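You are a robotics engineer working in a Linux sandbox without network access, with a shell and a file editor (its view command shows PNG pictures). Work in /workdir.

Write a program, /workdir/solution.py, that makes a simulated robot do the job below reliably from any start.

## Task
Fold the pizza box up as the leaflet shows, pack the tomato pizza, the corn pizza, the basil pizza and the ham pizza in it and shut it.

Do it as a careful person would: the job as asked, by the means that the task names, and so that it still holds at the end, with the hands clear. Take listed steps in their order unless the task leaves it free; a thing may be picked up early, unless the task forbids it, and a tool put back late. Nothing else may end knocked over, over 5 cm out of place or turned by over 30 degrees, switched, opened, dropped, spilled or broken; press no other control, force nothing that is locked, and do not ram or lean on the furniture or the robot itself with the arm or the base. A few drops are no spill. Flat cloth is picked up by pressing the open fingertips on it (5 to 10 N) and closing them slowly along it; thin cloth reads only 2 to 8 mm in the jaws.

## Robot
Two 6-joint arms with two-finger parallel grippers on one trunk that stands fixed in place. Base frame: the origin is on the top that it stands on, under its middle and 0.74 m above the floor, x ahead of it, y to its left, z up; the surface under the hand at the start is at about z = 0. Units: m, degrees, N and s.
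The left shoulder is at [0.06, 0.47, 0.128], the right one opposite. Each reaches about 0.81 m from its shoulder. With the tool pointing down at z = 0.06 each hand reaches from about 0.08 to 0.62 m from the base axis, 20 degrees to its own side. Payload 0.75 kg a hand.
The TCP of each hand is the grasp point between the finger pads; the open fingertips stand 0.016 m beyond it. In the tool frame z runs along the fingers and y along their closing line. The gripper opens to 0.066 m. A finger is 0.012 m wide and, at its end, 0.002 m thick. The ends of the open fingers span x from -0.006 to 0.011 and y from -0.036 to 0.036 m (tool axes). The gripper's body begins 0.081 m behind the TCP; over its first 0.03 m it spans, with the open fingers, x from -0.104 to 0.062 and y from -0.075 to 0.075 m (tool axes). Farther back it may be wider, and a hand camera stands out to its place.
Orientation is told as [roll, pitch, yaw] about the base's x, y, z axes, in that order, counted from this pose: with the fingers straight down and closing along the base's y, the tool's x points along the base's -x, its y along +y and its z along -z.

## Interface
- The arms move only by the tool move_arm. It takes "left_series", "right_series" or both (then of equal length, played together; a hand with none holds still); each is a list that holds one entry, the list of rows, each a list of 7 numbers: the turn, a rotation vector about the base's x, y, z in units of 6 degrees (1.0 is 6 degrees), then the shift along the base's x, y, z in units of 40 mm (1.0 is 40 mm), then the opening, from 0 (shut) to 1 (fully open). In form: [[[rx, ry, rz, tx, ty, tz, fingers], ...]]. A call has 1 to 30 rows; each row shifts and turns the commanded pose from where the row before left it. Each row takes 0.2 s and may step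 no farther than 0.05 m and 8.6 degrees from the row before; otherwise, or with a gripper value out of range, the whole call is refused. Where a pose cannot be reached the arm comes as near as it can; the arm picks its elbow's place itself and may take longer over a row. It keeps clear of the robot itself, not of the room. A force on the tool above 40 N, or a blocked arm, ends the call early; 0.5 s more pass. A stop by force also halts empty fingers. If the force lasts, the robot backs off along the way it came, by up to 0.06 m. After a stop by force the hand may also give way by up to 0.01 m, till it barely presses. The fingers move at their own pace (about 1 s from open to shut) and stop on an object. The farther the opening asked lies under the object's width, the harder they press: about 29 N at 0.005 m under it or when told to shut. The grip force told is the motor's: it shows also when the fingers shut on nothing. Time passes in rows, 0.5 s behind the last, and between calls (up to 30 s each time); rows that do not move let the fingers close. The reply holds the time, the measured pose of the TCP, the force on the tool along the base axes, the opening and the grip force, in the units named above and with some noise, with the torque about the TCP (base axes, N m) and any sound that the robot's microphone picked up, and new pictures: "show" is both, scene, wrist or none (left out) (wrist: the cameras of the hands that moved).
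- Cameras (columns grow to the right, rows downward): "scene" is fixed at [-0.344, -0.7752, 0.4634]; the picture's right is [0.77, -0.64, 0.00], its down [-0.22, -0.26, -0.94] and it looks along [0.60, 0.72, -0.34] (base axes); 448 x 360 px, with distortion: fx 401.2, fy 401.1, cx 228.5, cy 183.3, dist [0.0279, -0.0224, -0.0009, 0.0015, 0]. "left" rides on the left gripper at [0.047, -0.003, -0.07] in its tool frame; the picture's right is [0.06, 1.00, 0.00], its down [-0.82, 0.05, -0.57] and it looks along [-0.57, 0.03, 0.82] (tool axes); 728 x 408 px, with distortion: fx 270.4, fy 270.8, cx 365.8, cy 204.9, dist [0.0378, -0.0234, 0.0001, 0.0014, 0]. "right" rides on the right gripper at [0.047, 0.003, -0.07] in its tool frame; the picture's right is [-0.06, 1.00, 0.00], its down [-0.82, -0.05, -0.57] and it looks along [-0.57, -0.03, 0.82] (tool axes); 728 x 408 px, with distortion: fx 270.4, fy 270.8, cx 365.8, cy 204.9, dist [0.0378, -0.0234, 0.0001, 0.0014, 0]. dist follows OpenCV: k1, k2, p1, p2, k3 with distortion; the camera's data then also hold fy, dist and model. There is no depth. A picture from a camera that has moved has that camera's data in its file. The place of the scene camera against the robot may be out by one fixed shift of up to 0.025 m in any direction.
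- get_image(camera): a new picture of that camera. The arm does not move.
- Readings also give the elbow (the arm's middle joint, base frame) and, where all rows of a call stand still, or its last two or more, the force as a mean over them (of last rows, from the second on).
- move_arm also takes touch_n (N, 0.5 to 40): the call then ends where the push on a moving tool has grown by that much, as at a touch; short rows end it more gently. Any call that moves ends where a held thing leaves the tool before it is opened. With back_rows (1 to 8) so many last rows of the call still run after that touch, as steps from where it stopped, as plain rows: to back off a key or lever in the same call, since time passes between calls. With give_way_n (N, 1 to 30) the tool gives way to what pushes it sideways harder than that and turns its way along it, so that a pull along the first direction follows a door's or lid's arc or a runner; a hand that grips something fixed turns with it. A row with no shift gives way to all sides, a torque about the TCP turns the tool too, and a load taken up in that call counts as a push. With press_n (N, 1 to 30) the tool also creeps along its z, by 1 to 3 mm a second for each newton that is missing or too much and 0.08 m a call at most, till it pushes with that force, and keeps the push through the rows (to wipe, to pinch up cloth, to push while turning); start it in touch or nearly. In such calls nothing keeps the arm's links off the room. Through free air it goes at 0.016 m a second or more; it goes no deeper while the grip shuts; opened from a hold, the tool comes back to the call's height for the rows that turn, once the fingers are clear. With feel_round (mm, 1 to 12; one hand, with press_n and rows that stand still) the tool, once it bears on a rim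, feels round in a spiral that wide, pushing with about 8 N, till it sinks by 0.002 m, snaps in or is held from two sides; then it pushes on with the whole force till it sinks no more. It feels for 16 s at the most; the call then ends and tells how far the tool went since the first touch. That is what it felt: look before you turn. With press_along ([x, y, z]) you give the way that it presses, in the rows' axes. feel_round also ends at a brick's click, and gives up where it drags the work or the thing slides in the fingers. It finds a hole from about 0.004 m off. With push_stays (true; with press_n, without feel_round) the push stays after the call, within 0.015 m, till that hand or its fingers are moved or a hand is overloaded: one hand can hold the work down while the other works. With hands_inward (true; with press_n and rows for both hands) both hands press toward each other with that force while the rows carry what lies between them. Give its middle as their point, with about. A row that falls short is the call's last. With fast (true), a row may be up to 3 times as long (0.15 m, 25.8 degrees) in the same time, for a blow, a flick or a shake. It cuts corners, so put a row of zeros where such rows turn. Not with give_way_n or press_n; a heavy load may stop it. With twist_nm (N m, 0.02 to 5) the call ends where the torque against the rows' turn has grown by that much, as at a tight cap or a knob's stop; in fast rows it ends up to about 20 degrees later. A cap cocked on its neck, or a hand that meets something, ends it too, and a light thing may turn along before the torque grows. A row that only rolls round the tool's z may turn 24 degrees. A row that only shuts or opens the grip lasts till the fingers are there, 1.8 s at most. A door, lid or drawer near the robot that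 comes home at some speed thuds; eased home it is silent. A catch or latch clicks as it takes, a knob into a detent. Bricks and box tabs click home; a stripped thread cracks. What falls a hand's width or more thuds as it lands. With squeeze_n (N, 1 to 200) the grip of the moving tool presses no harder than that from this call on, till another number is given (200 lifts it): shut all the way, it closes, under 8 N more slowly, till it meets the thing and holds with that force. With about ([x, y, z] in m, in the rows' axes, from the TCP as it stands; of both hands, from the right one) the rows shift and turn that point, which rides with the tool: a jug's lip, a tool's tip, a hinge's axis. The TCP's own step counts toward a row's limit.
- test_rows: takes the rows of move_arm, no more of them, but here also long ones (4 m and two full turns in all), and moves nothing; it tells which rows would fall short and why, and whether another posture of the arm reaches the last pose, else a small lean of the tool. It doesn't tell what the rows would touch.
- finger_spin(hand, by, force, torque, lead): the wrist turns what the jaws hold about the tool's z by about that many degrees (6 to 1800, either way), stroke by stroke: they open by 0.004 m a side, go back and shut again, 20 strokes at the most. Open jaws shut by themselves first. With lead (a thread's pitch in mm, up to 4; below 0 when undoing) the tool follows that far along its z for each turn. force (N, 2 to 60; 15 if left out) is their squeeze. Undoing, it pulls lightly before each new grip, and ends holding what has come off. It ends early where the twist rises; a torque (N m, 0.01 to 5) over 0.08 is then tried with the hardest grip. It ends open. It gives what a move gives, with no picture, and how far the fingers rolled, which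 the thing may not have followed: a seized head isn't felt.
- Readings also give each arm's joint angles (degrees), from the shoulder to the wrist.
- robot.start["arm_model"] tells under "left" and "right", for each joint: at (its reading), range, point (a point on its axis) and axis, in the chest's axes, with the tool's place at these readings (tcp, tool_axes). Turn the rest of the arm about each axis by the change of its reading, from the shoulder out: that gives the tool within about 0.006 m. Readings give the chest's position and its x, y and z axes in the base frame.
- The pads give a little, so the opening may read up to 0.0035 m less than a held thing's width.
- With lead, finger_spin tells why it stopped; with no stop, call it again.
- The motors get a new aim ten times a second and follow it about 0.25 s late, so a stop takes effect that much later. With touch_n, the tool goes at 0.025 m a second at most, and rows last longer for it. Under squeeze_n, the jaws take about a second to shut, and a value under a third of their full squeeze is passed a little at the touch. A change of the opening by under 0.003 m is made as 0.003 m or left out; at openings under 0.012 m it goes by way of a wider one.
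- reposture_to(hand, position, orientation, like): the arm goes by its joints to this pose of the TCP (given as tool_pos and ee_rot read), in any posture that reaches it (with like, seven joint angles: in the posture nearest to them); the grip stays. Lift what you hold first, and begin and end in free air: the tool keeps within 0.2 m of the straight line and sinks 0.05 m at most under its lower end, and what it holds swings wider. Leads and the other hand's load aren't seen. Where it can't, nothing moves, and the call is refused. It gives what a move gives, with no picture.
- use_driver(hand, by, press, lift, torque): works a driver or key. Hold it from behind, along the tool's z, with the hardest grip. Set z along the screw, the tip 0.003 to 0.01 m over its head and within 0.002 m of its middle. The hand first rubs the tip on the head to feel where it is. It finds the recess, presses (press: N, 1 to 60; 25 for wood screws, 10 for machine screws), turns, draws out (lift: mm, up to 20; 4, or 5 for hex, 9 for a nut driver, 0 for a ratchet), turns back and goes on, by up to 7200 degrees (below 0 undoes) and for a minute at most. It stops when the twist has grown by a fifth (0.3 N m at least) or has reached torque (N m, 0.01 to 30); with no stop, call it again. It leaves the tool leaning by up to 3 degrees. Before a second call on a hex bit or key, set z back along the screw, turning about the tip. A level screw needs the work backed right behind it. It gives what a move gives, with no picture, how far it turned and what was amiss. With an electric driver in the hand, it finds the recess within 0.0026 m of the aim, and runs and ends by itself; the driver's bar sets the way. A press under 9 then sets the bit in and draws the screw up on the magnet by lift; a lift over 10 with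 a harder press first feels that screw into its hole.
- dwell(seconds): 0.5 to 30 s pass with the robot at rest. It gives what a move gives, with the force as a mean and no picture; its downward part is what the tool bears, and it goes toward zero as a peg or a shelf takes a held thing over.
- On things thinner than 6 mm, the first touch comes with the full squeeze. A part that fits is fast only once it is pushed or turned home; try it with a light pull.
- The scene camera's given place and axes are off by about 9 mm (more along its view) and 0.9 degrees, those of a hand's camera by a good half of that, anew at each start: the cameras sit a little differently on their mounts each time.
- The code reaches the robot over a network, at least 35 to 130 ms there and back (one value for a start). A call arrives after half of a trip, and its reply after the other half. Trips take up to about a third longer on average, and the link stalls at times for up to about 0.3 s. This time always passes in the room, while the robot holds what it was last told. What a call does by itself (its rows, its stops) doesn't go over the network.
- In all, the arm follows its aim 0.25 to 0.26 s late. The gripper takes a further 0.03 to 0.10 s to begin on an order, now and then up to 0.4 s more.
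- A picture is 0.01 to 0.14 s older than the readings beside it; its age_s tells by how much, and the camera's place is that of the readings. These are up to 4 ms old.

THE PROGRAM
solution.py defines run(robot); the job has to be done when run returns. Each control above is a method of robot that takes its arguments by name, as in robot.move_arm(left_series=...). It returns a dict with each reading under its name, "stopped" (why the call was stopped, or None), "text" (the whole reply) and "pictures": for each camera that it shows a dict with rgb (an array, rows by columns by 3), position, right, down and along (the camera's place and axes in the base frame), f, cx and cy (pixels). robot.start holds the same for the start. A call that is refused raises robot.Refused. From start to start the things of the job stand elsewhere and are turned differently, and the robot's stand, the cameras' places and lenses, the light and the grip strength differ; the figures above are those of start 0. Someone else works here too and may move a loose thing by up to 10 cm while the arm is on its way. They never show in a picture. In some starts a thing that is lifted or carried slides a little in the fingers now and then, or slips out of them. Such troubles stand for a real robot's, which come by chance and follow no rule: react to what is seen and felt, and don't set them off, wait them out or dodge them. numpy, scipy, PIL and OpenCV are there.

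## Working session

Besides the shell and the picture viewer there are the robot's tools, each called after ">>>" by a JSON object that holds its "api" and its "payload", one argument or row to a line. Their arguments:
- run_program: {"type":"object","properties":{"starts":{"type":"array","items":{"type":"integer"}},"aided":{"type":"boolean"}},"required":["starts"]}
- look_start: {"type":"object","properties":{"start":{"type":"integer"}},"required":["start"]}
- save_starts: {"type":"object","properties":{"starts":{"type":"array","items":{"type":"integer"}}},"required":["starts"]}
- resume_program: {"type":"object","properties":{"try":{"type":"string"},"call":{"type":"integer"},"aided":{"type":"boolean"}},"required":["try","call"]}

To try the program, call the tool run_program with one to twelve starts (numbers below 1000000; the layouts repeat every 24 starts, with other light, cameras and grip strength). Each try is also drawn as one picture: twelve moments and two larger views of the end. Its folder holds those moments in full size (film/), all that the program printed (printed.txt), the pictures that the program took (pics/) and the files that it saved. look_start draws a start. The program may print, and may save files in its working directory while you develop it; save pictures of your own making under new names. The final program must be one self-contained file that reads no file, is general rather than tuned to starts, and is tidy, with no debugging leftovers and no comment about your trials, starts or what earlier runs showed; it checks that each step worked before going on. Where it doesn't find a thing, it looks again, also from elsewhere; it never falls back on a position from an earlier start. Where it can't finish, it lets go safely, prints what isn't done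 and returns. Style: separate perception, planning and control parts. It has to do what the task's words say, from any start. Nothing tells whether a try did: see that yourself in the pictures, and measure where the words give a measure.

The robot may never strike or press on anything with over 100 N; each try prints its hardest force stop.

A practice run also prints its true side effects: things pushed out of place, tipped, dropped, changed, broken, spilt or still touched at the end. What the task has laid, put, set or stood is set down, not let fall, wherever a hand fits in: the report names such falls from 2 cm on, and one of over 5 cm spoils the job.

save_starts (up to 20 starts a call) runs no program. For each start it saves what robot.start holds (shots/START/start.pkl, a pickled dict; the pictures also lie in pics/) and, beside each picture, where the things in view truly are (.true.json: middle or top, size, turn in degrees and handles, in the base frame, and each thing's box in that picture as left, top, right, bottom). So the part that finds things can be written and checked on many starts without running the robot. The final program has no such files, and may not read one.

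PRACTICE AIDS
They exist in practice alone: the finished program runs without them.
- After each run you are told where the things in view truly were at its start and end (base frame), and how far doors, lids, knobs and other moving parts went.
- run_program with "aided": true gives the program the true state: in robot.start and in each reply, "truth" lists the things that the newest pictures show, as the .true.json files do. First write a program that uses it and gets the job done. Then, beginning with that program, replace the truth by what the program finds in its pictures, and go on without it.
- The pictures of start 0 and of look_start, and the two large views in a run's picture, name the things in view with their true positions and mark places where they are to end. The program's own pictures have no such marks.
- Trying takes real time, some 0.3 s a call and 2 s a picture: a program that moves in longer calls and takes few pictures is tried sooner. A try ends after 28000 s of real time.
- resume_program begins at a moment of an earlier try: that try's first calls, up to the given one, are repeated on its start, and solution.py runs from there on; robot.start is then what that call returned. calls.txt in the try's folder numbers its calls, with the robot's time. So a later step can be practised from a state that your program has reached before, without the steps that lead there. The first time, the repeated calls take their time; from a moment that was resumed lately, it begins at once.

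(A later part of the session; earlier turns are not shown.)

```bash
cd /workdir && cat src/b_perception.py src/c_pizza.py
```

```text
# =============================================================== perception

def brownness(rgb):
    return (rgb[..., 0] - rgb[..., 2]) / (rgb.sum(-1) + 12)


def is_card(rgb):
    return (brownness(rgb) > 0.063) & (rgb.mean(-1) > 36) & (rgb[..., 0] < 1.32 * rgb[..., 1])


def is_pale(rgb):
    return (brownness(rgb) < 0.047) & (rgb.mean(-1) > 80)


def card_map(rgb):
    """1 where the picture shows card, -1 where it shows something pale, and 0 elsewhere."""
    return is_card(rgb).astype(np.float32) - is_pale(rgb)


def table_colour(picture):
    """The colour in which a camera shows the pale table."""
    rgb = np.asarray(picture["rgb"], float).reshape(-1, 3)
    plain = rgb[brownness(rgb) < 0.09]
    light = plain.mean(1)
    return np.median(plain[light > 0.7 * np.percentile(light, 95)], 0)


class View:
    """A picture with the lens and the pose of its camera (axes: right, down, along as columns).

    Its colours are balanced so that the table shows as a grey of 170."""

    def __init__(self, picture, white):
        self.position = np.array(picture["position"], float)
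        self.axes = nearest_rotation(np.column_stack([picture[k] for k in ("right", "down", "along")]))
        self.focal = np.array([picture["f"], picture.get("fy", picture["f"])], float)
        self.centre = np.array([picture["cx"], picture["cy"]], float)
        self.dist = np.array(picture.get("dist", np.zeros(5)), float)
        self.rgb = cv2.GaussianBlur((picture["rgb"] * (170 / white)).astype(np.float32), (0, 0), 0.7)
        self.marks = card_map(self.rgb)

    def at(self, position, axes):
        view = object.__new__(View)
        vars(view).update(vars(self), position=position, axes=axes)
        return view

    def nudged(self, change):
        """The view turned by change[:3] about its own place and shifted by change[3:]."""
        return self.at(self.position + change[3:], rot(change[:3]) @ self.axes)

    def project(self, points):
        local = (points - self.position) @ self.axes
        depth = np.maximum(local[..., 2], 1e-3)
        x, y = local[..., 0] / depth, local[..., 1] / depth
        k1, k2, p1, p2, k3 = self.dist
        r2 = np.minimum(x * x + y * y, 3.0)
        gain = 1 + r2 * (k1 + r2 * (k2 + r2 * k3))
        u = x * gain + 2 * p1 * x * y + p2 * (r2 + 2 * x * x)
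        v = y * gain + p1 * (r2 + 2 * y * y) + 2 * p2 * x * y
        pixels = np.stack([u, v], -1) * self.focal + self.centre
        return np.where(((r2 < 3.0) & (depth > 5e-3))[..., None], pixels, -1e4)

    def rays(self, pixels):
        """Directions of the rays through pixels, scaled to a depth of one."""
        matrix = np.array([[self.focal[0], 0, self.centre[0]], [0, self.focal[1], self.centre[1]], [0, 0, 1]])
        flat = cv2.undistortPoints(np.asarray(pixels, float).reshape(-1, 1, 2), matrix, self.dist)[:, 0]
        return np.column_stack([flat, np.ones(len(flat))]) @ self.axes.T

    def shows(self, pixels, margin=4):
        return ((pixels > margin) & (pixels < np.array(self.rgb.shape[1::-1]) - 1 - margin)).all(-1)

    def sample(self, pixels, image=None):
        pixels = pixels.astype(np.float32)
        return cv2.remap(self.rgb if image is None else image, pixels[..., 0], pixels[..., 1],
                         cv2.INTER_LINEAR, borderValue=(np.nan,) * 3)

    def across(self, points, along, outward):
        """Pixels of edge points, and the unit normals of their edges in the picture."""
        pixels = self.project(points)
        tangent = self.project(points + 0.2 * MM * along) - pixels
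        normal = tangent[:, ::-1] * [-1, 1] / (np.linalg.norm(tangent, axis=1, keepdims=True) + 1e-12)
        side = ((self.project(points + 0.2 * MM * outward) - pixels) * normal).sum(1)
        return pixels, normal * np.where(side < 0, -1, 1)[:, None]


def peak_offsets(strength, offsets):
    """Sub-pixel place and height of the highest peak in each row."""
    strength = np.clip(np.nan_to_num(strength), 0, None)
    near = np.abs(offsets[None] - offsets[strength.argmax(1)][:, None]) <= 1.5
    weight = near * strength ** 2
    return (weight * offsets).sum(1) / (weight.sum(1) + 1e-12), strength.max(1)


# Outline of a finger as its own camera sees it: from the tip's middle, tool axes, fingers shut.
FINGER_EDGE = np.array([[12.53, 16.77, -40], [4.93, 0.1, -1.6], [-4.93, -0.25, -2.4], [-19.04, 3.67, -40]]) * MM


def fit_mount(shots):
    """Pose of a hand's camera from the fingertips, out of [(view in tip axes, opening)]."""
    points, along = [], []
    for k, (first, last, count) in enumerate(((0.3, 0.95, 14), (0.25, 0.75, 6), (0.05, 0.7, 14))):
        edge = FINGER_EDGE[k + 1] - FINGER_EDGE[k]
        points += [FINGER_EDGE[k] + share * edge for share in np.linspace(first, last, count)]
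        along += [unit(edge)] * count
    points, along, change = np.array(points), np.array(along), np.zeros(6)
    outward = np.array([[1, 0, 1]] * 14 + [[0, -1, 0]] * 6 + [[0, -1, 0]] * 14, float)
    for reach in (35, 25, 15, 8, 4, 3, 3):
        found = []
        for view, opening in shots:
            for side in (1, -1):
                flip = np.array([1, side, 1])
                edge = (points + [0, opening / 2, 0]) * flip
                pixels, normal = view.nudged(change).across(edge, along * flip, outward * flip)
                offsets = np.arange(-reach, reach + 0.1, 0.25)
                red = view.sample(pixels[:, None] + normal[:, None] * offsets[:, None])[..., 0]
                shift, height = peak_offsets((red[:, 4:] - red[:, :-4]) * (red[:, :-4] < 110), offsets[2:-2])
                keep = height > 6
                found.append((view, edge[keep], (pixels + normal * shift[:, None])[keep], normal[keep]))

        def misses(x):
            return np.concatenate([((v.nudged(x).project(p) - t) * n).sum(1) for v, p, t, n in found]
                                  + [x / np.array([20, 20, 20, 12, 12, 12]) / MM])
        change = least_squares(misses, change, loss="soft_l1", f_scale=0.5, x_scale=MM).x
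    view = shots[0][0].nudged(change)
    return (view.position, view.axes), np.mean(np.abs(misses(change)[:-6]) < 0.8)


def silhouette(eye, frame, angles, chosen=slice(None)):
    """Samples of the box's outline as seen from the eye: panel, flat place, point, tangent and way out."""
    poses = panel_poses(angles, frame)
    panel, flat = Box.EDGE_PANEL[chosen], Box.EDGE_POINT[chosen]
    points = carried(poses, panel, flat)
    tangent = np.einsum("nij,nj->ni", poses[0][panel], Box.EDGE_ALONG[chosen])
    outward = np.cross(tangent, unit(points - eye))
    keep = np.linalg.norm(outward, axis=1) > 0.2
    outward = unit(outward + 1e-12)
    covered = lambda mm: box_covers(poses, eye, points + outward * mm * MM)
    left, right = covered(0.3), covered(-0.3)
    outward *= np.where(left, -1, 1)[:, None]
    keep &= (left != right) & ~covered(1.5) & ~covered(4.0)
    return [column[keep] for column in (panel, flat, points, tangent, outward)]


def box_edges(view, frame, angles):
    """The part of the box's outline that is in view: panel, flat place, pixel and outward normal."""
    shown = view.shows(view.project(carried(panel_poses(angles, frame), Box.EDGE_PANEL, Box.EDGE_POINT)))
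    panel, flat, *edge = silhouette(view.position, frame, angles, shown)
    return (panel, flat, *view.across(*edge))


def edge_strength(view, pixels, normal, reach):
    """How much each offset along the normals looks like a step from card, or its dark cut edge, to table."""
    offsets = np.arange(-reach - 9, reach + 4.1, 0.5)
    rgb = view.sample(pixels[:, None] + normal[:, None] * offsets[:, None])
    matter = np.clip(np.maximum(brownness(rgb) / 0.13, (95 - rgb.mean(-1)) / 45), 0, 1)
    card, pale = is_card(rgb), is_pale(rgb)
    good = (card[:, :-22] | card[:, 5:-17] | card[:, 10:-12]) & ~pale[:, 10:-12] & pale[:, 22:]
    return np.nan_to_num((matter[:, 14:-8] - matter[:, 18:-4]) * good), offsets[16:-6]


def search_place(view, place, angles, radius, degrees, skipped=borne_by()):
    """The place around this one at which the box's outline parts card from table best, and how well."""
    marks = cv2.GaussianBlur(view.marks, (0, 0), 2)
    place, best = np.array(place, float), 0.0
    for grid, turns, band in ((8 * MM, np.arange(-degrees, degrees + 1, 3.0), 9 * MM), (2.5 * MM, range(-3, 4), 4 * MM)):
        panel, _, points, _, outward = silhouette(view.position, box_frame(place), angles)
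        keep = np.flatnonzero(~skipped[panel])[::3]
        probes = np.stack([points[keep] - band * outward[keep], points[keep] + band * outward[keep]])
        steps = np.arange(-np.ceil(radius / grid), np.ceil(radius / grid) + 1) * grid
        shifts = np.array([(x, y, 0) for x in steps for y in steps if np.hypot(x, y) < radius + grid])
        pivot, found = points.mean(0) * [1, 1, 0], []
        for angle in turns:
            spin = turn(UP, angle)
            inner, outer = (np.nan_to_num(view.sample(view.project(side + shifts[:, None]), marks))
                            for side in (probes - pivot) @ spin.T + pivot)
            scores = (inner.clip(0) * (-outer).clip(0) + 0.3 * (inner.clip(max=0) - outer.clip(0))).sum(1)
            middle = spin @ ([*place[:2], 0] - pivot) + pivot + shifts[scores.argmax()]
            found.append((scores.max(), *middle[:2], place[2] + np.radians(angle)))
        best, *place = max(found)
        radius = 8 * MM
    return np.array(place), best


def scan_crease(view, frame, angles, name, believed, doubt):
    """The angle of one crease at which its panels cover the most card and the least table."""
    k, moving, angles = Box.NAMES.index(name), borne_by(name), angles.copy()
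    marks = view.marks[::3, ::3]
    rows, columns = np.nonzero(marks)
    points, marks = view.position + view.rays(np.column_stack([columns, rows]) * 3), marks[rows, columns]
    poses = panel_poses(angles, frame)
    hinge = carried(poses, [k], np.array([[*Box.PANELS[name][1], 0]]) * MM)[0] - view.position
    near = np.linalg.norm(np.cross(unit(points - view.position), hinge), axis=1) < 0.26
    keep = near & ~box_covers(poses, view.position, points, ~moving)
    trials, scores = believed + np.radians(np.arange(-99, 100, 3.0)), []
    trials = trials[(np.abs(trials - believed) <= 3.5 * doubt) & (trials > np.radians(-60 if "ear" in name else -3))]
    for angles[k] in trials:
        scores.append(marks[keep][box_covers(panel_poses(angles, frame), view.position, points[keep], moving)].sum())
    scores = np.array(scores) - 12 * np.log1p(((trials - believed) / doubt) ** 2)
    return trials[scores.argmax()]


class World:
    """Kalman filter over both arms' corrections, the box's place and its creases' angles."""

    ARM_DOUBT = np.r_[np.radians([1.0, 0.6, 0.6, 3.0, 1.5, 1.5]), [0.7 * MM] * 3, np.radians([0.4] * 3)]
    ARM_DRIFT = 0.04 * ARM_DOUBT
    VIEW_DOUBT = np.r_[np.radians([0.15] * 3), [0.6 * MM] * 3]
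    SLOTS = {"left": slice(0, 12), "right": slice(12, 24)}
    PLACE = slice(24, 27)
    CREASES = slice(27, None)

    def __init__(self, hands):
        self.hands = hands
        self.state = np.zeros(27 + len(Box.NAMES))
        self.doubt = np.diag(np.r_[self.ARM_DOUBT, self.ARM_DOUBT, np.full(3 + len(Box.NAMES), 1e-4)] ** 2)

    @property
    def place(self):
        return self.state[self.PLACE].copy()

    @property
    def angles(self):
        return self.state[self.CREASES].copy()

    def frame(self):
        return box_frame(self.place)

    def angle(self, name):
        return float(np.degrees(self.angles[Box.NAMES.index(name)]))

    def expect(self, name, degrees, doubt):
        """Sets what a crease is believed to stand at."""
        k = 27 + Box.NAMES.index(name)
        self.doubt[k, :] = self.doubt[:, k] = 0
        self.state[k], self.doubt[k, k] = np.radians(degrees), np.radians(doubt) ** 2

    def loosen(self, shift, degrees, place=None):
        """The box may have moved by this much, from its last place or from a new one."""
        self.doubt[self.PLACE, self.PLACE] += np.diag([shift, shift, np.radians(degrees)]) ** 2
        if place is not None:
            self.state[self.PLACE] = place

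    def camera(self, hand, state):
        """Pose of a hand's camera, carried along as if the box stood at the present estimate."""
        position, axes = hand.model.tip(hand.q, state[self.SLOTS[hand.name]])
        position, axes = position + axes @ hand.mount[0], axes @ hand.mount[1]
        back = rot(UP * (self.state[26] - state[26]))
        return back @ (position - [*state[24:26], 0]) + [*self.state[24:26], 0], back @ axes

    def view(self, hand, picture):
        return View(picture, hand.white).at(*self.camera(hand, self.state))

    def take(self, gain, change, shrink):
        """The Kalman update; the hands get their new corrections."""
        self.state = self.state + gain @ change
        self.doubt = self.doubt - gain @ shrink @ gain.T
        for name, hand in self.hands.items():
            hand.correct(self.state[self.SLOTS[name]].copy())

    def touched(self, hand, lever, height):
        """A fingertip, lever along the closing line, rests on something at this height."""
        def tip_height(state):
            position, axes = hand.model.tip(hand.q, state[self.SLOTS[hand.name]])
            return position[2] + lever * axes[2, 1]
        now = tip_height(self.state)
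        link = np.array([[(tip_height(self.state + 1e-5 * e) - now) / 1e-5 for e in np.eye(len(self.state))]])
        spread = link @ self.doubt @ link.T + (0.5 * MM) ** 2
        if abs(height - now) < 5 * MM:
            self.take(self.doubt @ link.T / spread, np.array([height - now]), spread)

    def observe(self, hand, picture):
        """Takes in a picture and tells whether it shows the box, at its place or moved."""
        slot = self.SLOTS[hand.name]
        self.doubt[slot, slot] += np.diag(self.ARM_DRIFT ** 2)
        state, doubt = self.state, self.doubt
        for shift, degrees in ((0, 0), (8 * MM, 2), (45 * MM, 12)):
            self.state, self.doubt = state.copy(), doubt.copy()
            self.loosen(shift, degrees)
            if self.update(hand, self.view(hand, picture)):
                return True
        self.state, self.doubt = state, doubt
        return False

    def link(self, hand, view):
        """How the view and the creases change with the state, and the inverse of their covariance."""
        count = len(Box.NAMES)
        link = np.zeros((6 + count, len(self.state)))
        link[6:, self.CREASES] = np.eye(count)
        for k in range(27):
            position, axes = self.camera(hand, self.state + 1e-5 * np.eye(len(self.state))[k])
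            link[:6, k] = np.r_[rotvec(axes @ view.axes.T), position - view.position] / 1e-5
        return link, np.linalg.inv(link @ self.doubt @ link.T + np.diag(np.r_[self.VIEW_DOUBT, np.zeros(count)] ** 2))

    def update(self, hand, view):
        """Searches as widely as the doubts ask, fits, and takes the result if the picture bears it out."""
        doubts = np.sqrt(np.diag(self.doubt))
        unsure = [name for name, doubt in zip(Box.NAMES, doubts[self.CREASES]) if doubt > np.radians(6)]
        skipped = borne_by(*unsure)
        variance = np.diag(np.linalg.inv(self.link(hand, view)[1]))
        spread = np.sqrt(variance[3:5].max() + 0.2 ** 2 * variance[:2].max())
        change = np.zeros(6 + len(Box.NAMES))
        if spread > 4 * MM:
            degrees = 3 * min(12, np.ceil(np.degrees(np.sqrt(variance[2]))))
            place = search_place(view, self.place, self.angles, min(3 * spread, 0.13), degrees, skipped)[0]
            if doubts[self.PLACE][0] > 20 * MM:
                self.state[self.PLACE] = place
            change[2] = self.place[2] - place[2]
            change[3:6] = rot(change[:3]) @ (view.position - [*place[:2], 0]) + [*self.place[:2], 0] - view.position
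        if unsure:
            change = self.fit(view, change, self.link(hand, view)[1], (16, 8, 4), skipped)[0]
            for name in unsure:
                doubt = doubts[self.CREASES][Box.NAMES.index(name)]
                angle = scan_crease(view.nudged(change[:6]), self.frame(), self.angles, name,
                                    np.radians(self.angle(name)), doubt)
                self.expect(name, np.degrees(angle), np.degrees(doubt))
            change[6:] = 0
        link, prior = self.link(hand, view)
        change, seen, borne_out = self.fit(view, change, prior, (10 if unsure else 16, 8, 4, 3, 3))
        if not borne_out or change @ prior @ change > 45:
            return False
        self.take(self.doubt @ link.T @ prior, change, np.linalg.inv(prior) - np.linalg.inv(prior + seen))
        return True

    def fit(self, view, change, prior, reaches, skipped=borne_by()):
        """The change of the view and of the creases that lays the box's outline on the picture's.

        Also gives the information in the picture, and whether it bears the outline out."""
        frame, angles = self.frame(), self.angles
        for reach in reaches:
            panel, flat, pixels, normal = box_edges(view.nudged(change[:6]), frame, angles + change[6:])
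            if len(panel) < 12:
                return change, None, False
            inner, outer = view.sample(np.stack([pixels - 5 * normal, pixels + 5 * normal]), view.marks)
            shift, height = peak_offsets(*edge_strength(view, pixels, normal, reach))
            ok = (height > 0.2) & ~skipped[panel]
            if ok.sum() < 12:
                return change, None, False
            panel, flat, target, normal = panel[ok], flat[ok], (pixels + normal * shift[:, None])[ok], normal[ok]

            def misses(x):
                points = carried(panel_poses(angles + x[6:], frame), panel, flat)
                return ((view.nudged(x[:6]).project(points) - target) * normal).sum(1)
            miss = misses(change)
            jac = np.column_stack([(misses(change + 1e-5 * e) - miss) / 1e-5 for e in np.eye(len(change))])
            for k in range(5):
                weight = 0.7 / (1 + (miss / (reach if k < 2 else max(0.5, reach / 8))) ** 2)
                seen = jac.T @ (jac * weight[:, None])
                change = change - np.linalg.solve(seen + prior, jac.T @ (weight * miss) + prior @ change)
                miss = misses(change)
        good, bad = (np.abs(miss) < 1.5).sum(), ((inner < -0.5) | (outer > 0.5)).sum()
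        return change, seen, good >= 25 and bad < 3 + 0.15 * good


# =============================================================== perception of the pizzas

class Pizza(NamedTuple):
    middle: np.ndarray      # of its top
    heading: float          # of one of its edges, in degrees

    SIZE = 56 * MM
    HEIGHT = 17 * MM

    def gap(self, point):
        """How far a point lies outside the pizza, seen from above."""
        return np.abs((point - self.middle) @ turn(UP, self.heading))[:2].max() - self.SIZE / 2


def toppings(rgb):
    """For each pizza, where the colours are those of its topping."""
    red, green, blue = np.moveaxis(np.nan_to_num(rgb) + 4, -1, 0)
    return {"tomato": (red > 2.0 * green) & (blue > 0.6 * green) & (red > 70),
            "corn": (blue < 0.42 * green) & (red > green) & (red < 1.45 * green),
            "basil": (green > 1.15 * red) & (green > 1.15 * blue),
            "ham": (red > 1.3 * green) & (red < 2.0 * green) & (blue > 0.9 * green) & (red > 105)}


def top_view(view, middle, heading, reach, grid):
    """A level square of points round the middle, and their colours."""
    steps = np.arange(-reach, reach + grid / 2, grid)
    points = middle + np.stack(np.meshgrid(steps, steps, [0.0]), -1)[:, :, 0] @ turn(UP, heading).T
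    return points, view.sample(view.project(points))


def spot_topping(view, name, middle, reach):
    """The place round the middle where a pizza's topping shows most, or None."""
    points, rgb = top_view(view, middle, 0, reach, 2 * MM)
    shares = {kind: cv2.GaussianBlur(mask.astype(np.float32), (0, 0), 6) for kind, mask in toppings(rgb).items()}
    lead = 2 * shares[name] - sum(shares.values())
    return points.reshape(-1, 3)[lead.argmax()] if lead.max() > 0.1 else None


def fit_square(view, middle, heading):
    """How well the best square of a pizza's size near the middle lies on edges of the picture, and that square."""
    points, rgb = top_view(view, middle, heading, 46 * MM, MM)
    side, sides = round(Pizza.SIZE / MM), []
    for image in (rgb, rgb.transpose(1, 0, 2)):
        step = np.nan_to_num(np.abs(image[:, 2:] - image[:, :-2]).sum(-1) / (image[:, 2:] + image[:, :-2] + 40).sum(-1))
        line = np.sqrt(cv2.blur(np.minimum(step[1:-1], 0.3), (1, side - 7)).clip(0))[side // 2:-side // 2]
        sides.append(line[:, side:] + line[:, :-side])
    score = cv2.GaussianBlur(sides[0] + sides[1].T, (0, 0), 0.7)
    weight = np.clip(score - 0.97 * score.max(), 0, None) + 1e-9
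    inner = points[1 + side // 2:-1 - side // 2, 1 + side // 2:-1 - side // 2]
    return score.max(), Pizza((inner * weight[..., None]).sum((0, 1)) / weight.sum(), heading)


def find_pizza(view, name, middle, reach):
    """A pizza round the middle, with the height of its top judged by its size, or None."""
    spot = spot_topping(view, name, np.array([*middle[:2], 24 * MM]), reach)
    if spot is None:
        return None
    along_ray = lambda point, z: view.position + (point - view.position) * (view.position[2] - z) / (view.position - point)[2]
    best = lambda trials: max((fit_square(view, *trial) for trial in trials), key=lambda fit: fit[0])
    pizza = best((along_ray(spot, z * MM), heading) for z in (18, 29) for heading in range(0, 90, 5))[1]
    pizza = best((along_ray(pizza.middle, z * MM), pizza.heading) for z in range(10, 40, 2))[1]
    score, pizza = best((pizza.middle, pizza.heading + change) for change in range(-4, 5))
    return pizza if score > 0.9 else None
```

```bash
cd /workdir && cat src/e_bench.py src/g_front.py src/i_pack.py src/z_run.py
```

```text
# =============================================================== planning: the hands at the box

DOWN = (0, 0, -1)
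SIDES = {"near": -1, "far": 1}


def cos(degrees):
    return np.cos(np.radians(degrees))


def sin(degrees):
    return np.sin(np.radians(degrees))


def sweep(first, last, step):
    """Values from first to last, both included, no more than step apart."""
    return np.linspace(first, last, int(np.ceil(abs(last - first) / step)) + 1)


class Bench:
    """The two hands at the box. Places are in mm and, like directions, in the box's frame."""

    CLEAR = 0.11        # height of the fingertips at which a hand crosses over the box's walls

    def __init__(self, robot):
        self.arms = Arms(robot)
        self.world = World(self.arms.hands)
        self.lid_hand = self.front_hand = None
        self.lid_side = 0       # sign of the base's y toward the lid

    # ---- places

    def way(self, direction):
        return self.world.frame()[1] @ np.array(direction, float)

    def local(self, position):
        origin, axes = self.world.frame()
        return (position - origin) @ axes / MM

    def aim(self, place, fingers, camera, opening=66, push=(0, 0, 0)):
        return Aim(self.world.frame()[0] + self.way(place) * MM, tool_axes(self.way(fingers), self.way(camera)),
                   opening * MM, self.way(push))

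    def panel(self, name, folds=None):
        """Matrix and shift of a panel, with some creases at other angles than they have now."""
        angles = [np.radians((folds or {}).get(crease, self.world.angle(crease))) for crease in Box.NAMES]
        mats, shifts = panel_poses(angles, (np.zeros(3), np.eye(3)))
        return mats[Box.NAMES.index(name)], shifts[Box.NAMES.index(name)] / MM

    def on_panel(self, name, flat, folds=None):
        mat, shift = self.panel(name, folds)
        return mat @ flat + shift

    def side(self, hand):
        """Sign of the box's y toward a hand's shoulder."""
        return 1 if hand is self.lid_hand else -1

    # ---- moves in free air

    def travel(self, hand, goal, height=0.0):
        self.arms.travel(hand, goal, max(self.CLEAR, height))

    def park(self, hand):
        side = np.sign(hand.model.shoulder[1])
        self.travel(hand, Aim([0.24, 0.36 * side, 0.25], tool_axes(DOWN, [-0.3, side, 0]), Hand.FULL))

    def let_go(self, hand):
        """Takes the load off a hand wherever it is, opens it a little and draws it back along its fingers."""
        position, axes = hand.pose()
        free = Aim(position, axes, min(Hand.FULL, hand.opening + 12 * MM))
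        hand.aim, hand.aim_q, hand.bias = free.but(opening=hand.aim.opening), hand.q, np.zeros(6)
        back = unit(UP - axes[:, 2]) * max(20 * MM, self.CLEAR - position[2])
        self.arms.go(hand, free, free, free.shifted(back), step=0.012)

    # ---- looking

    def look(self, hand):
        return self.world.observe(hand, self.arms.picture(hand.name))

    def look_from(self, hand, spot, height=0.0):
        self.travel(hand, hand.within_reach(spot), height)
        return self.look(hand)

    def vantage(self, x, y, camera, high=135):
        """A pose from which the camera looks steeply down."""
        return self.aim((x, y, high), 0.3 * np.array(camera) + DOWN, camera)

    def overview(self, hand, out=130, high=170):
        return self.vantage(0, out * self.side(hand), (0, self.side(hand), 0), high)

    def inspect(self, hand, spot, height=0.0):
        """Looks at the box from a spot that goes with it; goes after the box if it has moved."""
        for attempt in range(6):
            goal = spot()
            if not self.look_from(hand, goal, height):
                self.look_from(hand, self.overview(hand, 130 - 20 * attempt, 170 + 15 * attempt), max(0.17, height))
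            elif np.linalg.norm(spot().position - goal.position) < 25 * MM:
                return
        raise Unfinished("the box is not to be seen")

    def find_box(self):
        """Finds the flat blank, and with it where the cameras and the fingertips truly are."""
        self.world.loosen(0.03, 8, self.rough_place())
        self.lid_side = np.sign(np.sin(self.world.place[2]))
        self.lid_hand, self.front_hand = list(self.arms.hands.values())[::int(self.lid_side)]
        for hand in (self.lid_hand, self.front_hand):
            side = self.side(hand)
            self.find_camera(hand)
            self.inspect(hand, lambda: self.overview(hand))
            for x, lean, camera in ((0.19, 0.1, (-1, 1)), (0.21, -0.2, (1, 0.6))):
                y = self.lid_side * side
                spot = Aim([x, self.world.place[1] + 0.11 * y, 0.12],
                           tool_axes([lean, 0, -1], [camera[0], camera[1] * y, 0]), Hand.FULL)
                self.look_from(hand, spot)
            self.park(hand)

    def rough_place(self):
        """Both hands look over the table, from elsewhere if need be, till one place of the blank stands out."""
        for x, y, z in ((0.2, 0.26, 0.2), (0.22, 0.18, 0.25), (0.16, 0.34, 0.28)):
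            views = []
            for hand in self.arms.hands.values():
                side = np.sign(hand.model.shoulder[1])
                hand.aim = hand.aim.but(opening=Hand.FULL)
                self.arms.restart(hand, hand.model.posture(np.array([x, y * side, z]), from_rpy([0, 20, -70 * side])))
                picture = self.arms.picture(hand.name)
                hand.white = table_colour(picture)
                views.append(View(picture, hand.white))
            finds = [[search_place(view, [0.2, 0.08 * side, side * np.pi / 2], self.world.angles, 0.12, 42)
                      for view in views] for side in (1, -1)]
            worse, better = sorted(finds, key=lambda find: find[0][1] + find[1][1])
            place, score = max(better, key=lambda find: find[1])
            if score > 15 and score > 1.3 * max(find[1] for find in worse):
                return place
        raise Unfinished("the flat box is not to be seen")

    def find_camera(self, hand):
        """Measures how a hand's camera sits, by the outline of the fingers against the card."""
        best = 0
        for out in (110, 150, 70):
            spot, shots = hand.within_reach(self.overview(hand, out, 130)), []
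            self.travel(hand, spot)
            for opening in (Hand.FULL / 2, Hand.FULL):
                self.arms.go(hand, *[spot.but(opening=opening)] * 4)
                view, (position, axes) = View(self.arms.picture(hand.name), hand.white), hand.pose()
                mount = (shots[0][0].position, shots[0][0].axes) if shots else ((view.position - position) @ axes,
                                                                              axes.T @ view.axes)
                shots.append((view.at(*mount), hand.opening))
            mount, quality = fit_mount(shots)
            if quality > best:
                hand.mount, best = mount, quality
            if best > 0.7:
                return
        if best < 0.4:
            raise Unfinished(f"the {hand.name} camera does not show its fingers")

    # ---- holding and moving the box

    def hold(self, hand, y, newtons=20):
        """Presses the box's bottom down with both fingertips."""
        side = self.side(hand)
        touch = self.aim((0, y, 3), (0, -0.55 * side, -1), (0, side, 0))
        self.travel(hand, touch.shifted(10 * MM * UP))
        self.arms.go(hand, touch, touch.but(push=-newtons * UP), step=0.005)

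    def unhold(self, hand):
        free = hand.aim.but(push=(0, 0, 0))
        self.arms.go(hand, free, free.shifted((self.CLEAR - free.position[2]) * UP))

    def place_box(self, side, x, y):
        """Carries the box by a side wall till it stands square at this place (y counts toward the lid)."""
        hand, goal = self.lid_hand, np.array([x, y * self.lid_side, np.pi / 2 * self.lid_side])
        for attempt in range(4):
            self.inspect(hand, lambda: self.vantage(60 * SIDES[side], 110, (0, 1, 0)))
            miss = np.abs(self.world.place - goal)
            if miss[:2].max() < (7 + 2 * attempt) * MM and miss[2] < np.radians(3 + attempt):
                return
            self.carry(hand, f"{side} wall", goal)
        raise Unfinished("the box does not stay where it is put")

    def carry(self, hand, wall, goal):
        arms, world, place = self.arms, self.world, self.world.place
        grip = self.aim(self.on_panel(wall, (105 * np.sign(Box.PANELS[wall][1][0]), 20, 1.5)), DOWN, (0, 1, 0), 0)
        self.travel(hand, grip.but(opening=50 * MM))
        arms.go(hand, grip, grip, squeeze_n=200)
        if hand.opening > 0.9 * MM:
            before, spin = hand.pose(), rot(UP * (goal[2] - place[2]))
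            end = grip.but(position=spin @ (grip.position - [*place[:2], 0]) + [*goal[:2], 0], axes=spin @ grip.axes)
            arms.go(hand, grip.shifted(4 * MM * UP), end.shifted(4 * MM * UP), end, step=0.01, degrees=3)
            position, axes = hand.pose()
            turned = rotvec(axes @ before[1].T)[2]
            middle = position + rot(UP * turned) @ ([*place[:2], 0] - before[0])
            world.loosen(0, 0, [*middle[:2], place[2] + turned])
        free = hand.aim.but(opening=50 * MM)
        arms.go(hand, free, free.shifted(60 * MM * UP))
        world.loosen(5 * MM, 2)
        world.expect(wall, world.angle(wall), 4)


class FrontWall:
    """The front hand raises the front wall and rolls the inner wall over the ears; the lid hand seats its tabs."""

    ALONG = 48          # where along the wall the front hand works
    ROLL = 33           # degrees by which that hand is rolled as it raises the wall
    BACKING = 35        # height at which its outer fingertip backs the wall
    HINGE = np.array([-91.5, 1.5])

    def __init__(self, bench):
        self.bench, self.arms, self.hand = bench, bench.arms, bench.front_hand

    def at(self, outer, roll, opening, push=(0, 0)):
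        """The outer fingertip at this y and z, with the closing line rolled up toward the lid."""
        middle = outer + opening / 2 * np.array([cos(roll), sin(roll)])
        return self.bench.aim((self.ALONG, *middle), (0, sin(roll), -cos(roll)), (-1, 0, 0), opening, (0, *push))

    def raised(self, angle, newtons=2.5):
        """The outer finger bears the wall at this angle, first by its top corner and then by its face."""
        up, out = np.array([-cos(angle), sin(angle)]), np.array([-sin(angle), -cos(angle)])
        across = np.array([cos(self.ROLL), sin(self.ROLL)])
        face = self.HINGE + (self.BACKING - 1.5) * up + 1.5 * out
        corner = self.HINGE + 58.5 * up + 1.5 * out
        return self.at(face + across * min(0, (corner - face) @ across), self.ROLL, 66, -out * newtons)

    def rolled(self, angle):
        """The inner fingertip bears on the inner wall, which slopes down into the box by this angle."""
        top = np.interp(angle, [52, 70, 90], [0, 45, 90])
        crease = np.array([-91.5 + 7 * sin(top), 51.5 + 7 * cos(top)])
        inner = crease + 36 * np.array([cos(angle), -sin(angle)]) + 1.5 * np.array([sin(angle), cos(angle)])
        outer = np.array([-93, min(self.BACKING, inner[1])])
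        span = inner - outer
        push = np.interp(angle, [0, 15], [2.5, 0]), -np.interp(angle, [0, 10, 50, 90], [0, 2.5, 2.5, 0])
        return self.at(outer, np.degrees(np.arctan2(span[1], span[0])), np.hypot(*span), push)

    def pinch(self, z, opening=0, newtons=0):
        return self.at(np.array([-87.5 - opening / 2, z]), 0, opening, (0, -newtons))

    def top(self, z, newtons=0):
        """The lid hand's shut fingers on the wall's top."""
        return self.bench.aim((-60, -85.5, z), (0.15, -0.2, -1), (0, 1, 0), 3, -newtons * UP)

    def stand_up(self):
        angle = self.bench.world.angle("front wall")
        start = self.raised(angle, 0).shifted(self.bench.way((0, -6, 0)) * MM)
        self.bench.travel(self.hand, start.shifted(-0.09 * start.axes[:, 2]))
        self.arms.go(self.hand, start.shifted(-0.02 * start.axes[:, 2]), start, step=0.012)
        self.arms.track(self.hand, *[self.raised(a) for a in sweep(angle, 90, 4)], *[self.raised(90)] * 3, rows=4)

    def roll_over(self):
        arms, hand = self.arms, self.hand
        arms.track(hand, *[self.rolled(angle) for angle in sweep(-6, 60, 3)], squeeze_n=15)
        hand.bias *= 0.5
        arms.go(hand, self.pinch(24, 0, 6), squeeze_n=13)
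        arms.go(hand, self.pinch(12, 0, 10), step=0.004)
        arms.go(hand, self.pinch(12), self.pinch(12), squeeze_n=20)
        arms.go(hand, self.pinch(12), squeeze_n=12)

    def seat_tabs(self):
        """A pinch at the wall's foot brings the tabs over their slots; as it opens, the push on top sends them home."""
        arms, hand, presser = self.arms, self.hand, self.bench.lid_hand
        self.bench.unhold(presser)
        self.bench.travel(presser, self.top(100).shifted(self.bench.way((0, 60, 0)) * MM))
        arms.go(presser, self.top(80), self.top(64))
        arms.settle(presser)
        arms.go(presser, self.top(57), self.top(55, 12), self.top(53, 24), step=0.004)
        arms.go(hand, self.pinch(10, 0, 8), self.pinch(7, 0, 10), step=0.003)
        clicks = arms.clicks
        for attempt in range(6):
            arms.go(hand, *[self.pinch(8, 0, 4)] * 3, squeeze_n=200 if attempt else 22)
            arms.go(hand, *[self.pinch(8, 14)] * 3)
            if arms.clicks >= clicks + 2:
                break
            arms.go(presser, self.top(53, 25 + attempt))
        arms.go(hand, self.pinch(9, 20), squeeze_n=200)
        arms.dwell(6)

    def leave(self):
        """The front hand goes back the way it came, which frees it whether the wall holds or not."""
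        arms, hand, presser = self.arms, self.hand, self.bench.lid_hand
        arms.go(presser, self.top(56), self.top(80), self.top(110).shifted(self.bench.way((0, 100, 0)) * MM))
        back = [self.rolled(angle) for angle in sweep(60, 0, 10)] + [self.raised(angle) for angle in (90, 70, 45)]
        back = [aim.but(push=(0, 0, 0), opening=min(Hand.FULL, aim.opening + 6 * MM)) for aim in back]
        arms.go(hand, *back, back[-1].shifted(-0.09 * back[-1].axes[:, 2]), step=0.012)


def roll_front_wall(bench):
    wall, world, hand, holder = FrontWall(bench), bench.world, bench.front_hand, bench.lid_hand
    for _ in range(3):
        bench.place_box("far", 0.195, 0.085)
        bench.hold(holder, 50)
        bench.inspect(hand, lambda: bench.vantage(0, -170, (0, -1, 0), 150))
        wall.stand_up()
        wall.roll_over()
        wall.seat_tabs()
        wall.leave()
        world.loosen(5 * MM, 2)
        for name, angle, doubt in (("front wall", 88, 20), ("wall top", 91, 2), ("inner wall", 88, 2),
                                   ("near wall", 89, 2), ("far wall", 89, 2)):
            world.expect(name, angle, doubt)
        bench.inspect(hand, lambda: bench.vantage(0, -170, (0, -1, 0), 150))
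        bench.park(hand)
        if world.angle("front wall") > 80:
            world.expect("front wall", 90, 0.5)
            return
        world.expect("wall top", 38, 5)
        world.expect("inner wall", 78, 5)
    raise Unfinished("the front wall's tabs do not hold")


# =============================================================== planning: packing

# Each pizza's place in the box, and the side of the hand's camera as it is set down. In this pinwheel
# the fingers always have room beside the pizzas that are already there.
SLOTS = {"tomato": ((-27, 41), (0, -1, 0)), "corn": ((41, 27), (1, 0, 0)),
         "basil": ((27, -40), (0, -1, 0)), "ham": ((-41, -27), (-1, 0, 0))}


class Packer:
    """The front hand takes the pizzas to the box, while the lid hand keeps the box in view."""

    SQUEEZE = 3.5       # N; a pizza keeps a dent from twice that
    BOARD = 12 * MM
    BITE = 11 * MM      # how far the fingertips go below a pizza's top
    OVER = 85 * MM      # height of the fingertips for a close look

    def __init__(self, bench):
        self.bench, self.arms, self.hand = bench, bench.arms, bench.front_hand
        self.seen = {}

    def view_from(self, aim):
        self.arms.travel(self.hand, self.hand.within_reach(aim), self.OVER)
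        self.arms.settle(self.hand, 2 * MM, 1)
        return self.bench.world.view(self.hand, self.arms.picture(self.hand.name))

    def slot(self, name):
        (x, y), camera = SLOTS[name]
        return self.bench.aim((x, y, (Box.CARD + Pizza.HEIGHT - self.BITE) / MM + 1), DOWN, camera, 30)

    def in_box(self, pizza):
        return np.abs(self.bench.local(pizza.middle)[:2]).max() < 85

    def room(self, name, pizza, camera):
        """The least room, up to 10 mm, that the open hand has when it takes a pizza with its camera on this side."""
        closing, gaps = np.cross(UP, camera), [10 * MM]
        for side in (1, -1):
            gaps += [other.gap(pizza.middle + side * 39 * MM * closing) - 6 * MM
                     for kind, other in self.seen.items() if kind != name]
            x, y, _ = self.bench.local(pizza.middle + side * 55 * MM * closing)
            gaps.append((max(abs(x) - 88, abs(y) - 93) * (-1 if self.in_box(pizza) else 1) - 5) * MM)
        gaps.append(np.linalg.norm((pizza.middle - 108 * MM * camera)[:2]) - 90 * MM)
        return min(gaps)

    def over(self, name, pizza):
        """The open hand above a pizza, turned for the most room and otherwise for the least twist of the wrist."""
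        choices = []
        for quarter in range(4):
            camera = turn(UP, pizza.heading + 90 * quarter)[:, 0]
            aim = Aim([*pizza.middle[:2], self.OVER], tool_axes(DOWN, camera), Hand.FULL)
            q = self.hand.model.posture(aim.position, aim.axes)
            if q is not None and abs(q[5]) < np.radians(160):
                choices.append((self.room(name, pizza, camera) - abs(q[5]) * MM, aim))
        if not choices:
            raise Unfinished(f"the {name} pizza is out of reach")
        return max(choices, key=lambda choice: choice[0])[1]

    def survey(self, name):
        """Looks for a pizza over the board, round it and in the box, and notes the others on the way."""
        side = -self.bench.lid_side
        for x, y in ((0.14, 0.29), (0.14, 0.2), (0.19, 0.06), (0.06, 0.3), (0.25, 0.3), (0.14, 0.37), (0.26, 0.17)):
            view = self.view_from(Aim([x, y * side, 0.17], tool_axes([0, 0.15 * side, -1], [0, side, 0]), Hand.FULL))
            found = {kind: find_pizza(view, kind, [x, (y - 0.04) * side], 0.16) for kind in SLOTS}
            self.seen.update({kind: pizza for kind, pizza in found.items() if pizza and kind not in self.seen})
            if name in self.seen:
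                return
        raise Unfinished(f"the {name} pizza is not to be seen")

    def find(self, name):
        """Brings the hand above a pizza, till a look from there shows it right below."""
        for _ in range(6):
            if name not in self.seen:
                self.survey(name)
            aim = self.over(name, self.seen[name])
            pizza = find_pizza(self.view_from(aim), name, self.seen.pop(name).middle, 0.12)
            if pizza:
                self.seen[name] = pizza
                goal = self.over(name, pizza)
                if np.linalg.norm(goal.position - aim.position) < 8 * MM and goal.axes[:, 0] @ aim.axes[:, 0] > cos(8):
                    return pizza
        raise Unfinished(f"the {name} pizza is not to be seen from close by")

    def holds(self):
        return 40 * MM < self.hand.opening < 58 * MM

    def pick(self, name, pizza):
        arms, hand = self.arms, self.hand
        ground = Box.CARD if self.in_box(pizza) else self.BOARD if pizza.middle[2] > 23 * MM else 0
        grip = self.over(name, pizza).shifted((ground + Pizza.HEIGHT - self.BITE - self.OVER) * UP)
        arms.go(hand, grip.shifted((self.BITE + 10 * MM) * UP))
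        arms.settle(hand)
        arms.go(hand, grip, grip, step=0.006)
        arms.go(hand, *[grip.but(opening=30 * MM)] * 4, squeeze_n=self.SQUEEZE)

    def put(self, name, from_box):
        """Carries the pizza low to the box and over its wall, and sets it down; gives up if it has slipped out."""
        arms, hand, bench = self.arms, self.hand, self.bench
        at_height = lambda aim, z: aim.shifted((z * MM - aim.position[2]) * UP)
        if self.holds():
            arms.go(hand, at_height(hand.aim, 72 if from_box else 46), step=0.01)
        if self.holds() and not from_box:
            before = self.slot(name).shifted(bench.way((0, -140 - SLOTS[name][0][1], 0)) * MM)
            arms.travel(hand, at_height(before, 46), 46 * MM)
        if self.holds():
            bench.look(bench.lid_hand)
            arms.travel(hand, at_height(self.slot(name), 72), 72 * MM)
            arms.settle(hand)
        if self.holds():
            arms.go(hand, at_height(self.slot(name), 34), step=0.01)
            arms.settle(hand)
            arms.go(hand, self.slot(name), self.slot(name), step=0.005)
            self.seen[name] = Pizza(hand.pose()[0] + self.BITE * UP, np.degrees(bench.world.place[2]))
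        hand.aim = hand.aim.but(opening=61 * MM)
        arms.go(hand, *[hand.aim] * 3)
        arms.go(hand, at_height(hand.aim, self.OVER / MM), step=0.01)

    def is_packed(self, name, pizza):
        turned = (pizza.heading - np.degrees(self.bench.world.place[2]) + 45) % 90 - 45
        return np.abs(self.bench.local(pizza.middle)[:2] - SLOTS[name][0]).max() + 0.5 * abs(turned) < 8

    def pack(self, name):
        for _ in range(5):
            pizza = self.find(name)
            if self.is_packed(name, pizza):
                return
            self.pick(name, pizza)
            self.put(name, self.in_box(pizza))
        raise Unfinished(f"the {name} pizza does not get to its place")


def pack_pizzas(bench):
    packer = Packer(bench)
    for name in SLOTS:
        packer.pack(name)


# =============================================================== the job

STEPS = (
    ("find the box", Bench.find_box),
    ("fold the side walls", fold_side_walls),
    ("fold the front ears", fold_front_ears),
    ("crease the front wall", crease_front_wall),
    ("roll the front wall over", roll_front_wall),
    ("fold the back ears", fold_back_ears),
    ("crease the lid's flap and wings", crease_lid),
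    ("raise the back wall", raise_back_wall),
    ("pack the pizzas", pack_pizzas),
    ("shut the lid", shut_lid),
)
```

```bash
cd /workdir && cat dev.py solution.py lg.sh mont.py; ls; ls tries | tail -8
```

```text
"""development harness (not part of the solution)"""
import pickle,glob,os,sys,time,traceback
for _f in sorted(glob.glob('/workdir/src/*.py')): exec(compile(open(_f).read(),_f,'exec'))
np.set_printoptions(suppress=True,linewidth=200,precision=1)
LOG=None; B=None; RB=None; K=[0]; VERB=set(); FAILS=[0]
def log(*a):
    global LOG
    LOG=LOG or open('log.txt','a',buffering=1); print(*a,file=LOG)
class Counting:
    def __init__(s,robot,n=0): s.r=robot; s.n=n; s.start=robot.start; s.Refused=robot.Refused; s.truth={}; s.fresh={}; s.see(robot.start)
    def see(s,r):
        if r.get('pictures'):
            s.fresh={t['name'].replace('pizza box ',''):t for t in r.get('truth') or []}; s.truth.update(s.fresh)
    def __getattr__(s,k):
        def f(**kw):
            r=getattr(s.r,k)(**kw); s.n+=1; s.see(r)
            odd=[l for l in r['text'].split('\n') if not l.startswith(('left_','right_','time','chest','left joints','right joints','taken'))]
            if not r.get('stopped'): odd=[l for l in odd if not l.startswith('stops so far')]
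            odd=' | '.join(odd).replace('; the commanded pose is now the measured one','')
            if odd and 'left the tool' not in odd: log('  [call %d]'%s.n,odd[:260])
            return r
        return f
def nm(k):
    a,b=('far','near') if B.lid_side>0 else ('near','far')
    return k.replace('right',a).replace('left',b).replace(' side',' wall').replace('lid wing','wing')
def short(n): return ''.join(w[0] for w in n.split()) if n not in('lid','far wing','near wing','front wall','back wall') else {'lid':'lid','far wing':'fwg','near wing':'nwg','front wall':'FW','back wall':'BW'}[n]
def tangles(): return {nm(k):round(t['now']) for k,t in RB.fresh.items() if 'now' in t}
def boxerr():
    b=RB.fresh.get('pizza box')
    return '' if not b else f"err {(B.local(np.array(b['centre']))-[0,0,2]).round().astype(int)} {(b['yaw']+90-np.degrees(B.world.state[26])+180)%360-180:.0f}"+(f" TILT {b['tilt']}" if b['tilt'] else '')
def show(pic,name,tag,view=None):
    im=np.ascontiguousarray(pic['rgb'][...,::-1]).copy()
    if view is not None:
        try:
            for p in box_edges(view,B.world.frame(),B.world.angles)[2]: cv2.circle(im,tuple(np.round(p).astype(int)),1,(0,0,255),-1)
        except Exception: pass
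    if name!='scene': im=im[::-1,::-1].copy()
    cv2.putText(im,f'{K[0]} {tag}',(5,20),0,.6,(0,255,255),2); cv2.imwrite(f's{K[0]:03d}.jpg',im); K[0]+=1
def who(h): return 'F' if h is B.front_hand else 'L'
def rep(h,tag=''):
    p,R=h.pose(); A=B.world.frame()[1]
    log('   ',tag,who(h),'tip',B.local(p),'miss',h.miss()@A*1000,np.degrees(rotvec(R@h.aim.axes.T))@A,'w',round(h.opening*1000,1),h.grip,'f',h.force@A)
def snap(h,tag='',only=''):
    name=h if isinstance(h,str) else h.name; pic=B.arms.picture(name); show(pic,name,tag)
    log('   snap',K[0]-1,tag,' '.join(f'{short(n)}={v}' for n,v in tangles().items() if v),boxerr()); return pic
_observe=World.observe
def observe(w,hand,pic):
    pickle.dump((w,hand.name,pic,RB.fresh,B.lid_side),open(f'look{K[0]:03d}.pkl','wb')); t=time.time(); r=_observe(w,hand,pic); t=time.time()-t
    show(pic,hand.name,'ok' if r else 'FAIL',w.view(hand,pic)); T=tangles()
    log(f' look {K[0]-1} c{RB.n}',who(hand),'' if r else 'FAIL',(w.state[24:26]*1000).round().astype(int),round(np.degrees(w.state[26]*B.lid_side)-90),boxerr(),
        ' '.join(f"{short(n)}={round(w.angle(n))}"+(f'/{T[n]}' if n in T and abs(T[n]-w.angle(n))>1.5 else '') for n in Box.NAMES if n in T and (abs(T[n])>1 or abs(w.angle(n))>1.5)),f'{t:.1f}s' if t>3 else '')
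    FAILS[0]+=not r
    if FAILS[0]>4: raise RuntimeError('too many failed looks')
    return r
World.observe=observe
_fm=fit_mount
def fit_mount(shots):
    m,q=_fm(shots); log(' mount',(m[0]-shots[0][0].position)*1000,np.degrees(rotvec(m[1]@shots[0][0].axes.T)),round(q,2)); return m,q
_sp=search_place
def search_place(view,place,angles,radius,degrees,*a):
    r=_sp(view,place,angles,radius,degrees,*a)
    if degrees>40: log(' search',r[0]*[1000,1000,57.3],round(r[1],1))
    return r
_touched=World.touched
def touched(w,h,lever,height):
    z=h.pose()[0][2]; _touched(w,h,lever,height); log('    touch dz',round((h.pose()[0][2]-z)*1000,1))
World.touched=touched
def traced(cls,name):
    f=getattr(cls,name)
    def g(s,*a,**k):
        r=f(s,*a,**k)
        if 'stroke' in VERB or name=='close': rep(s.hand,f'{name} d={s.inset:.0f} slip={s.slip():.0f} end={s.last_opening():.0f}')
        return r
    setattr(cls,name,g)
for _n in ('set_down','draw_up','close'): traced(Stroke,_n)
def save(name):
    B.arms.robot=None; pickle.dump((B,RB.n,RB.truth),open(f'ck_{name}.pkl','wb')); B.arms.robot=RB; log('== checkpoint',name,'call',RB.n)
def begin(robot,ck=None):
    global B,RB
    if ck:
        B,n,T=pickle.load(open(glob.glob(f'/workdir/runs/{ck[0]}*/ck_{ck[1]}.pkl')[0],'rb')); RB=B.arms.robot=Counting(robot,n); RB.truth={**T,**RB.truth}
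    else: RB=Counting(robot); B=Bench(RB)
    return B
def resync():
    T={}
    for c in ('scene','left','right'): B.arms.picture(c); T.update(RB.fresh)
    A={nm(k):t['now'] for k,t in T.items() if 'now' in t}; b=T['pizza box']; odd={n:(round(B.world.angle(n)),round(v)) for n,v in A.items() if abs(B.world.angle(n)-v)>4}
    for n in odd: B.world.expect(n,A[n],2)
    e=np.array(b['centre'][:2])-B.world.place[:2]; log('resync',odd,e*1000,'unseen',[n for n in Box.NAMES[1:] if n not in A])
    if np.abs(e).max()>.006: B.world.loosen(.006,2,[*b['centre'][:2],(np.radians(b['yaw']+90)+np.pi)%(2*np.pi)-np.pi])
    for h in B.arms.hands.values(): h.read(RB.r.start); h.was_halted=True
def job(robot,ck=None,last=99,then=None,first=None):
    begin(robot,ck); first=first or (int(ck[1])+1 if ck else 0)
    if ck: resync()
    try:
        for k,(what,step) in list(enumerate(STEPS))[first:last+1]:
            log('##',k,what); step(B); save(k)
        if then: then(B)
    except Exception as e: log('!! FAILED',repr(e),'call',RB.n); log([f'{f.name}:{f.lineno}' for f in traceback.extract_tb(e.__traceback__)]); print('FAILED',repr(e))
def watched(cls,names,cam=lambda s:B.lid_hand):
    for name in names:
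        def mk(f,name):
            def g(s,*a,**k):
                r=f(s,*a,**k); rep(B.front_hand,name); 
                if name in('seat_tabs','leave'): rep(B.lid_hand,name)
                snap(cam(s),name); return r
            return g
        setattr(cls,name,mk(getattr(cls,name),name))
_fp=find_pizza
def find_pizza(view,name,middle,reach):
    p=_fp(view,name,middle,reach)
    if reach<.13:
        t=RB.fresh.get(name+' pizza'); im=view.rgb.clip(0,255).astype(np.uint8); pickle.dump((view,name,middle,t),open(f'pz{K[0]:03d}.pkl','wb'))
        if p:
            c=p.middle+np.array([[1,1,0],[1,-1,0],[-1,-1,0],[-1,1,0]])*.028@turn(UP,p.heading).T; cv2.polylines(im,[np.round(view.project(c)).astype(np.int32)],True,(0,255,255),1)
        show({'rgb':im},'h',name)
        log(f' pizza {K[0]-1} c{RB.n}',name,None if p is None else (f"at {B.local(p.middle).round()} score {fit_square(view,*p)[0]:.2f}"+('' if not t else f" err {((p.middle-t['centre']-[0,0,.008])*1000).round()} {(p.heading-t['yaw']+45)%90-45:.0f} tilt {t['tilt']}")))
    return p
_holds=Packer.holds
def holds(s):
    r=_holds(s)
    if not r or 'holds' in VERB: rep(s.hand,f'holds {r}')
    return r
Packer.holds=holds
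import sys; sys.path.insert(0,'/workdir')
import dev
from dev import *
def watch(cls,names):
    for name in names:
        def mk(f,name):
            def g(s,*a,**k):
                r=f(s,*a,**k); rep(B().lid_hand,name); snap(B().front_hand,name); return r
            return g
        setattr(cls,name,mk(getattr(cls,name),name))
B=lambda: dev.B
watch(Lid,['lift','tuck_flap','press_home'])
_m=Arms.move
def move(s,ways,*a,**k):
    if len(ways)>1: rep(B().front_hand,'tuck'); snap(B().front_hand,'tuck72')
    _m(s,ways,*a,**k)
    if len(ways)>1: rep(B().front_hand,'tuck'); snap(B().front_hand,'tuck79')
Arms.move=move
def run(robot):
    job(robot,("087",6),first=6)
python3 mont.py ${1:--} - 6 | sed -E 's/ (nfe|ffe|nbe|fbe|nw|fw|wt|iw|FW)=(8[6-9]|9[0-4])(\/(8[6-9]|9[0-4]))?\b//g; s/ (nbe|fbe|nfe|ffe)=-[23][0-9](\/-[23][0-9])?//g' | grep -v "touch dz\|close d" | cut -c1-150
import sys,glob,cv2,numpy as np
run=sorted(glob.glob('/workdir/runs/%s*/'%(sys.argv[1] if sys.argv[1]!='-' else '')))[-1]
fs=sorted(glob.glob(run+'s[0-9]*.jpg'))
if len(sys.argv)>2 and sys.argv[2]!='-': fs=[run+'s%03d.jpg'%k for p in sys.argv[2].split(',') for k in range(int(p.split('-')[0]),int(p.split('-')[-1])+1)]
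n=int(sys.argv[3]) if len(sys.argv)>3 else 3; W=1456//n; H=W*408//728
ims=[]
for f in fs[:36]:
    a=cv2.imread(f); k=min(W/a.shape[1],H/a.shape[0]); a=cv2.resize(a,None,fx=k,fy=k,interpolation=cv2.INTER_AREA); b=np.zeros((H,W,3),np.uint8); b[:a.shape[0],:a.shape[1]]=a[:H,:W]; ims.append(b)
while len(ims)%n: ims.append(ims[0]*0)
if ims: cv2.imwrite('/workdir/tmp/a.png',np.vstack([np.hstack(ims[i:i+n]) for i in range(0,len(ims),n)]))
print(run)
if len(sys.argv)<5: print(open(run+'log.txt').read()[-9000:])
__pycache__
dev.py
exp.py
lg.sh
lib0.py
main.py
mock.py
mont.py
off.py
old
pics
runs
shots
solution.py
src
start0
tmp
vis0.pyls: cannot access 'tries': No such file or directory
```

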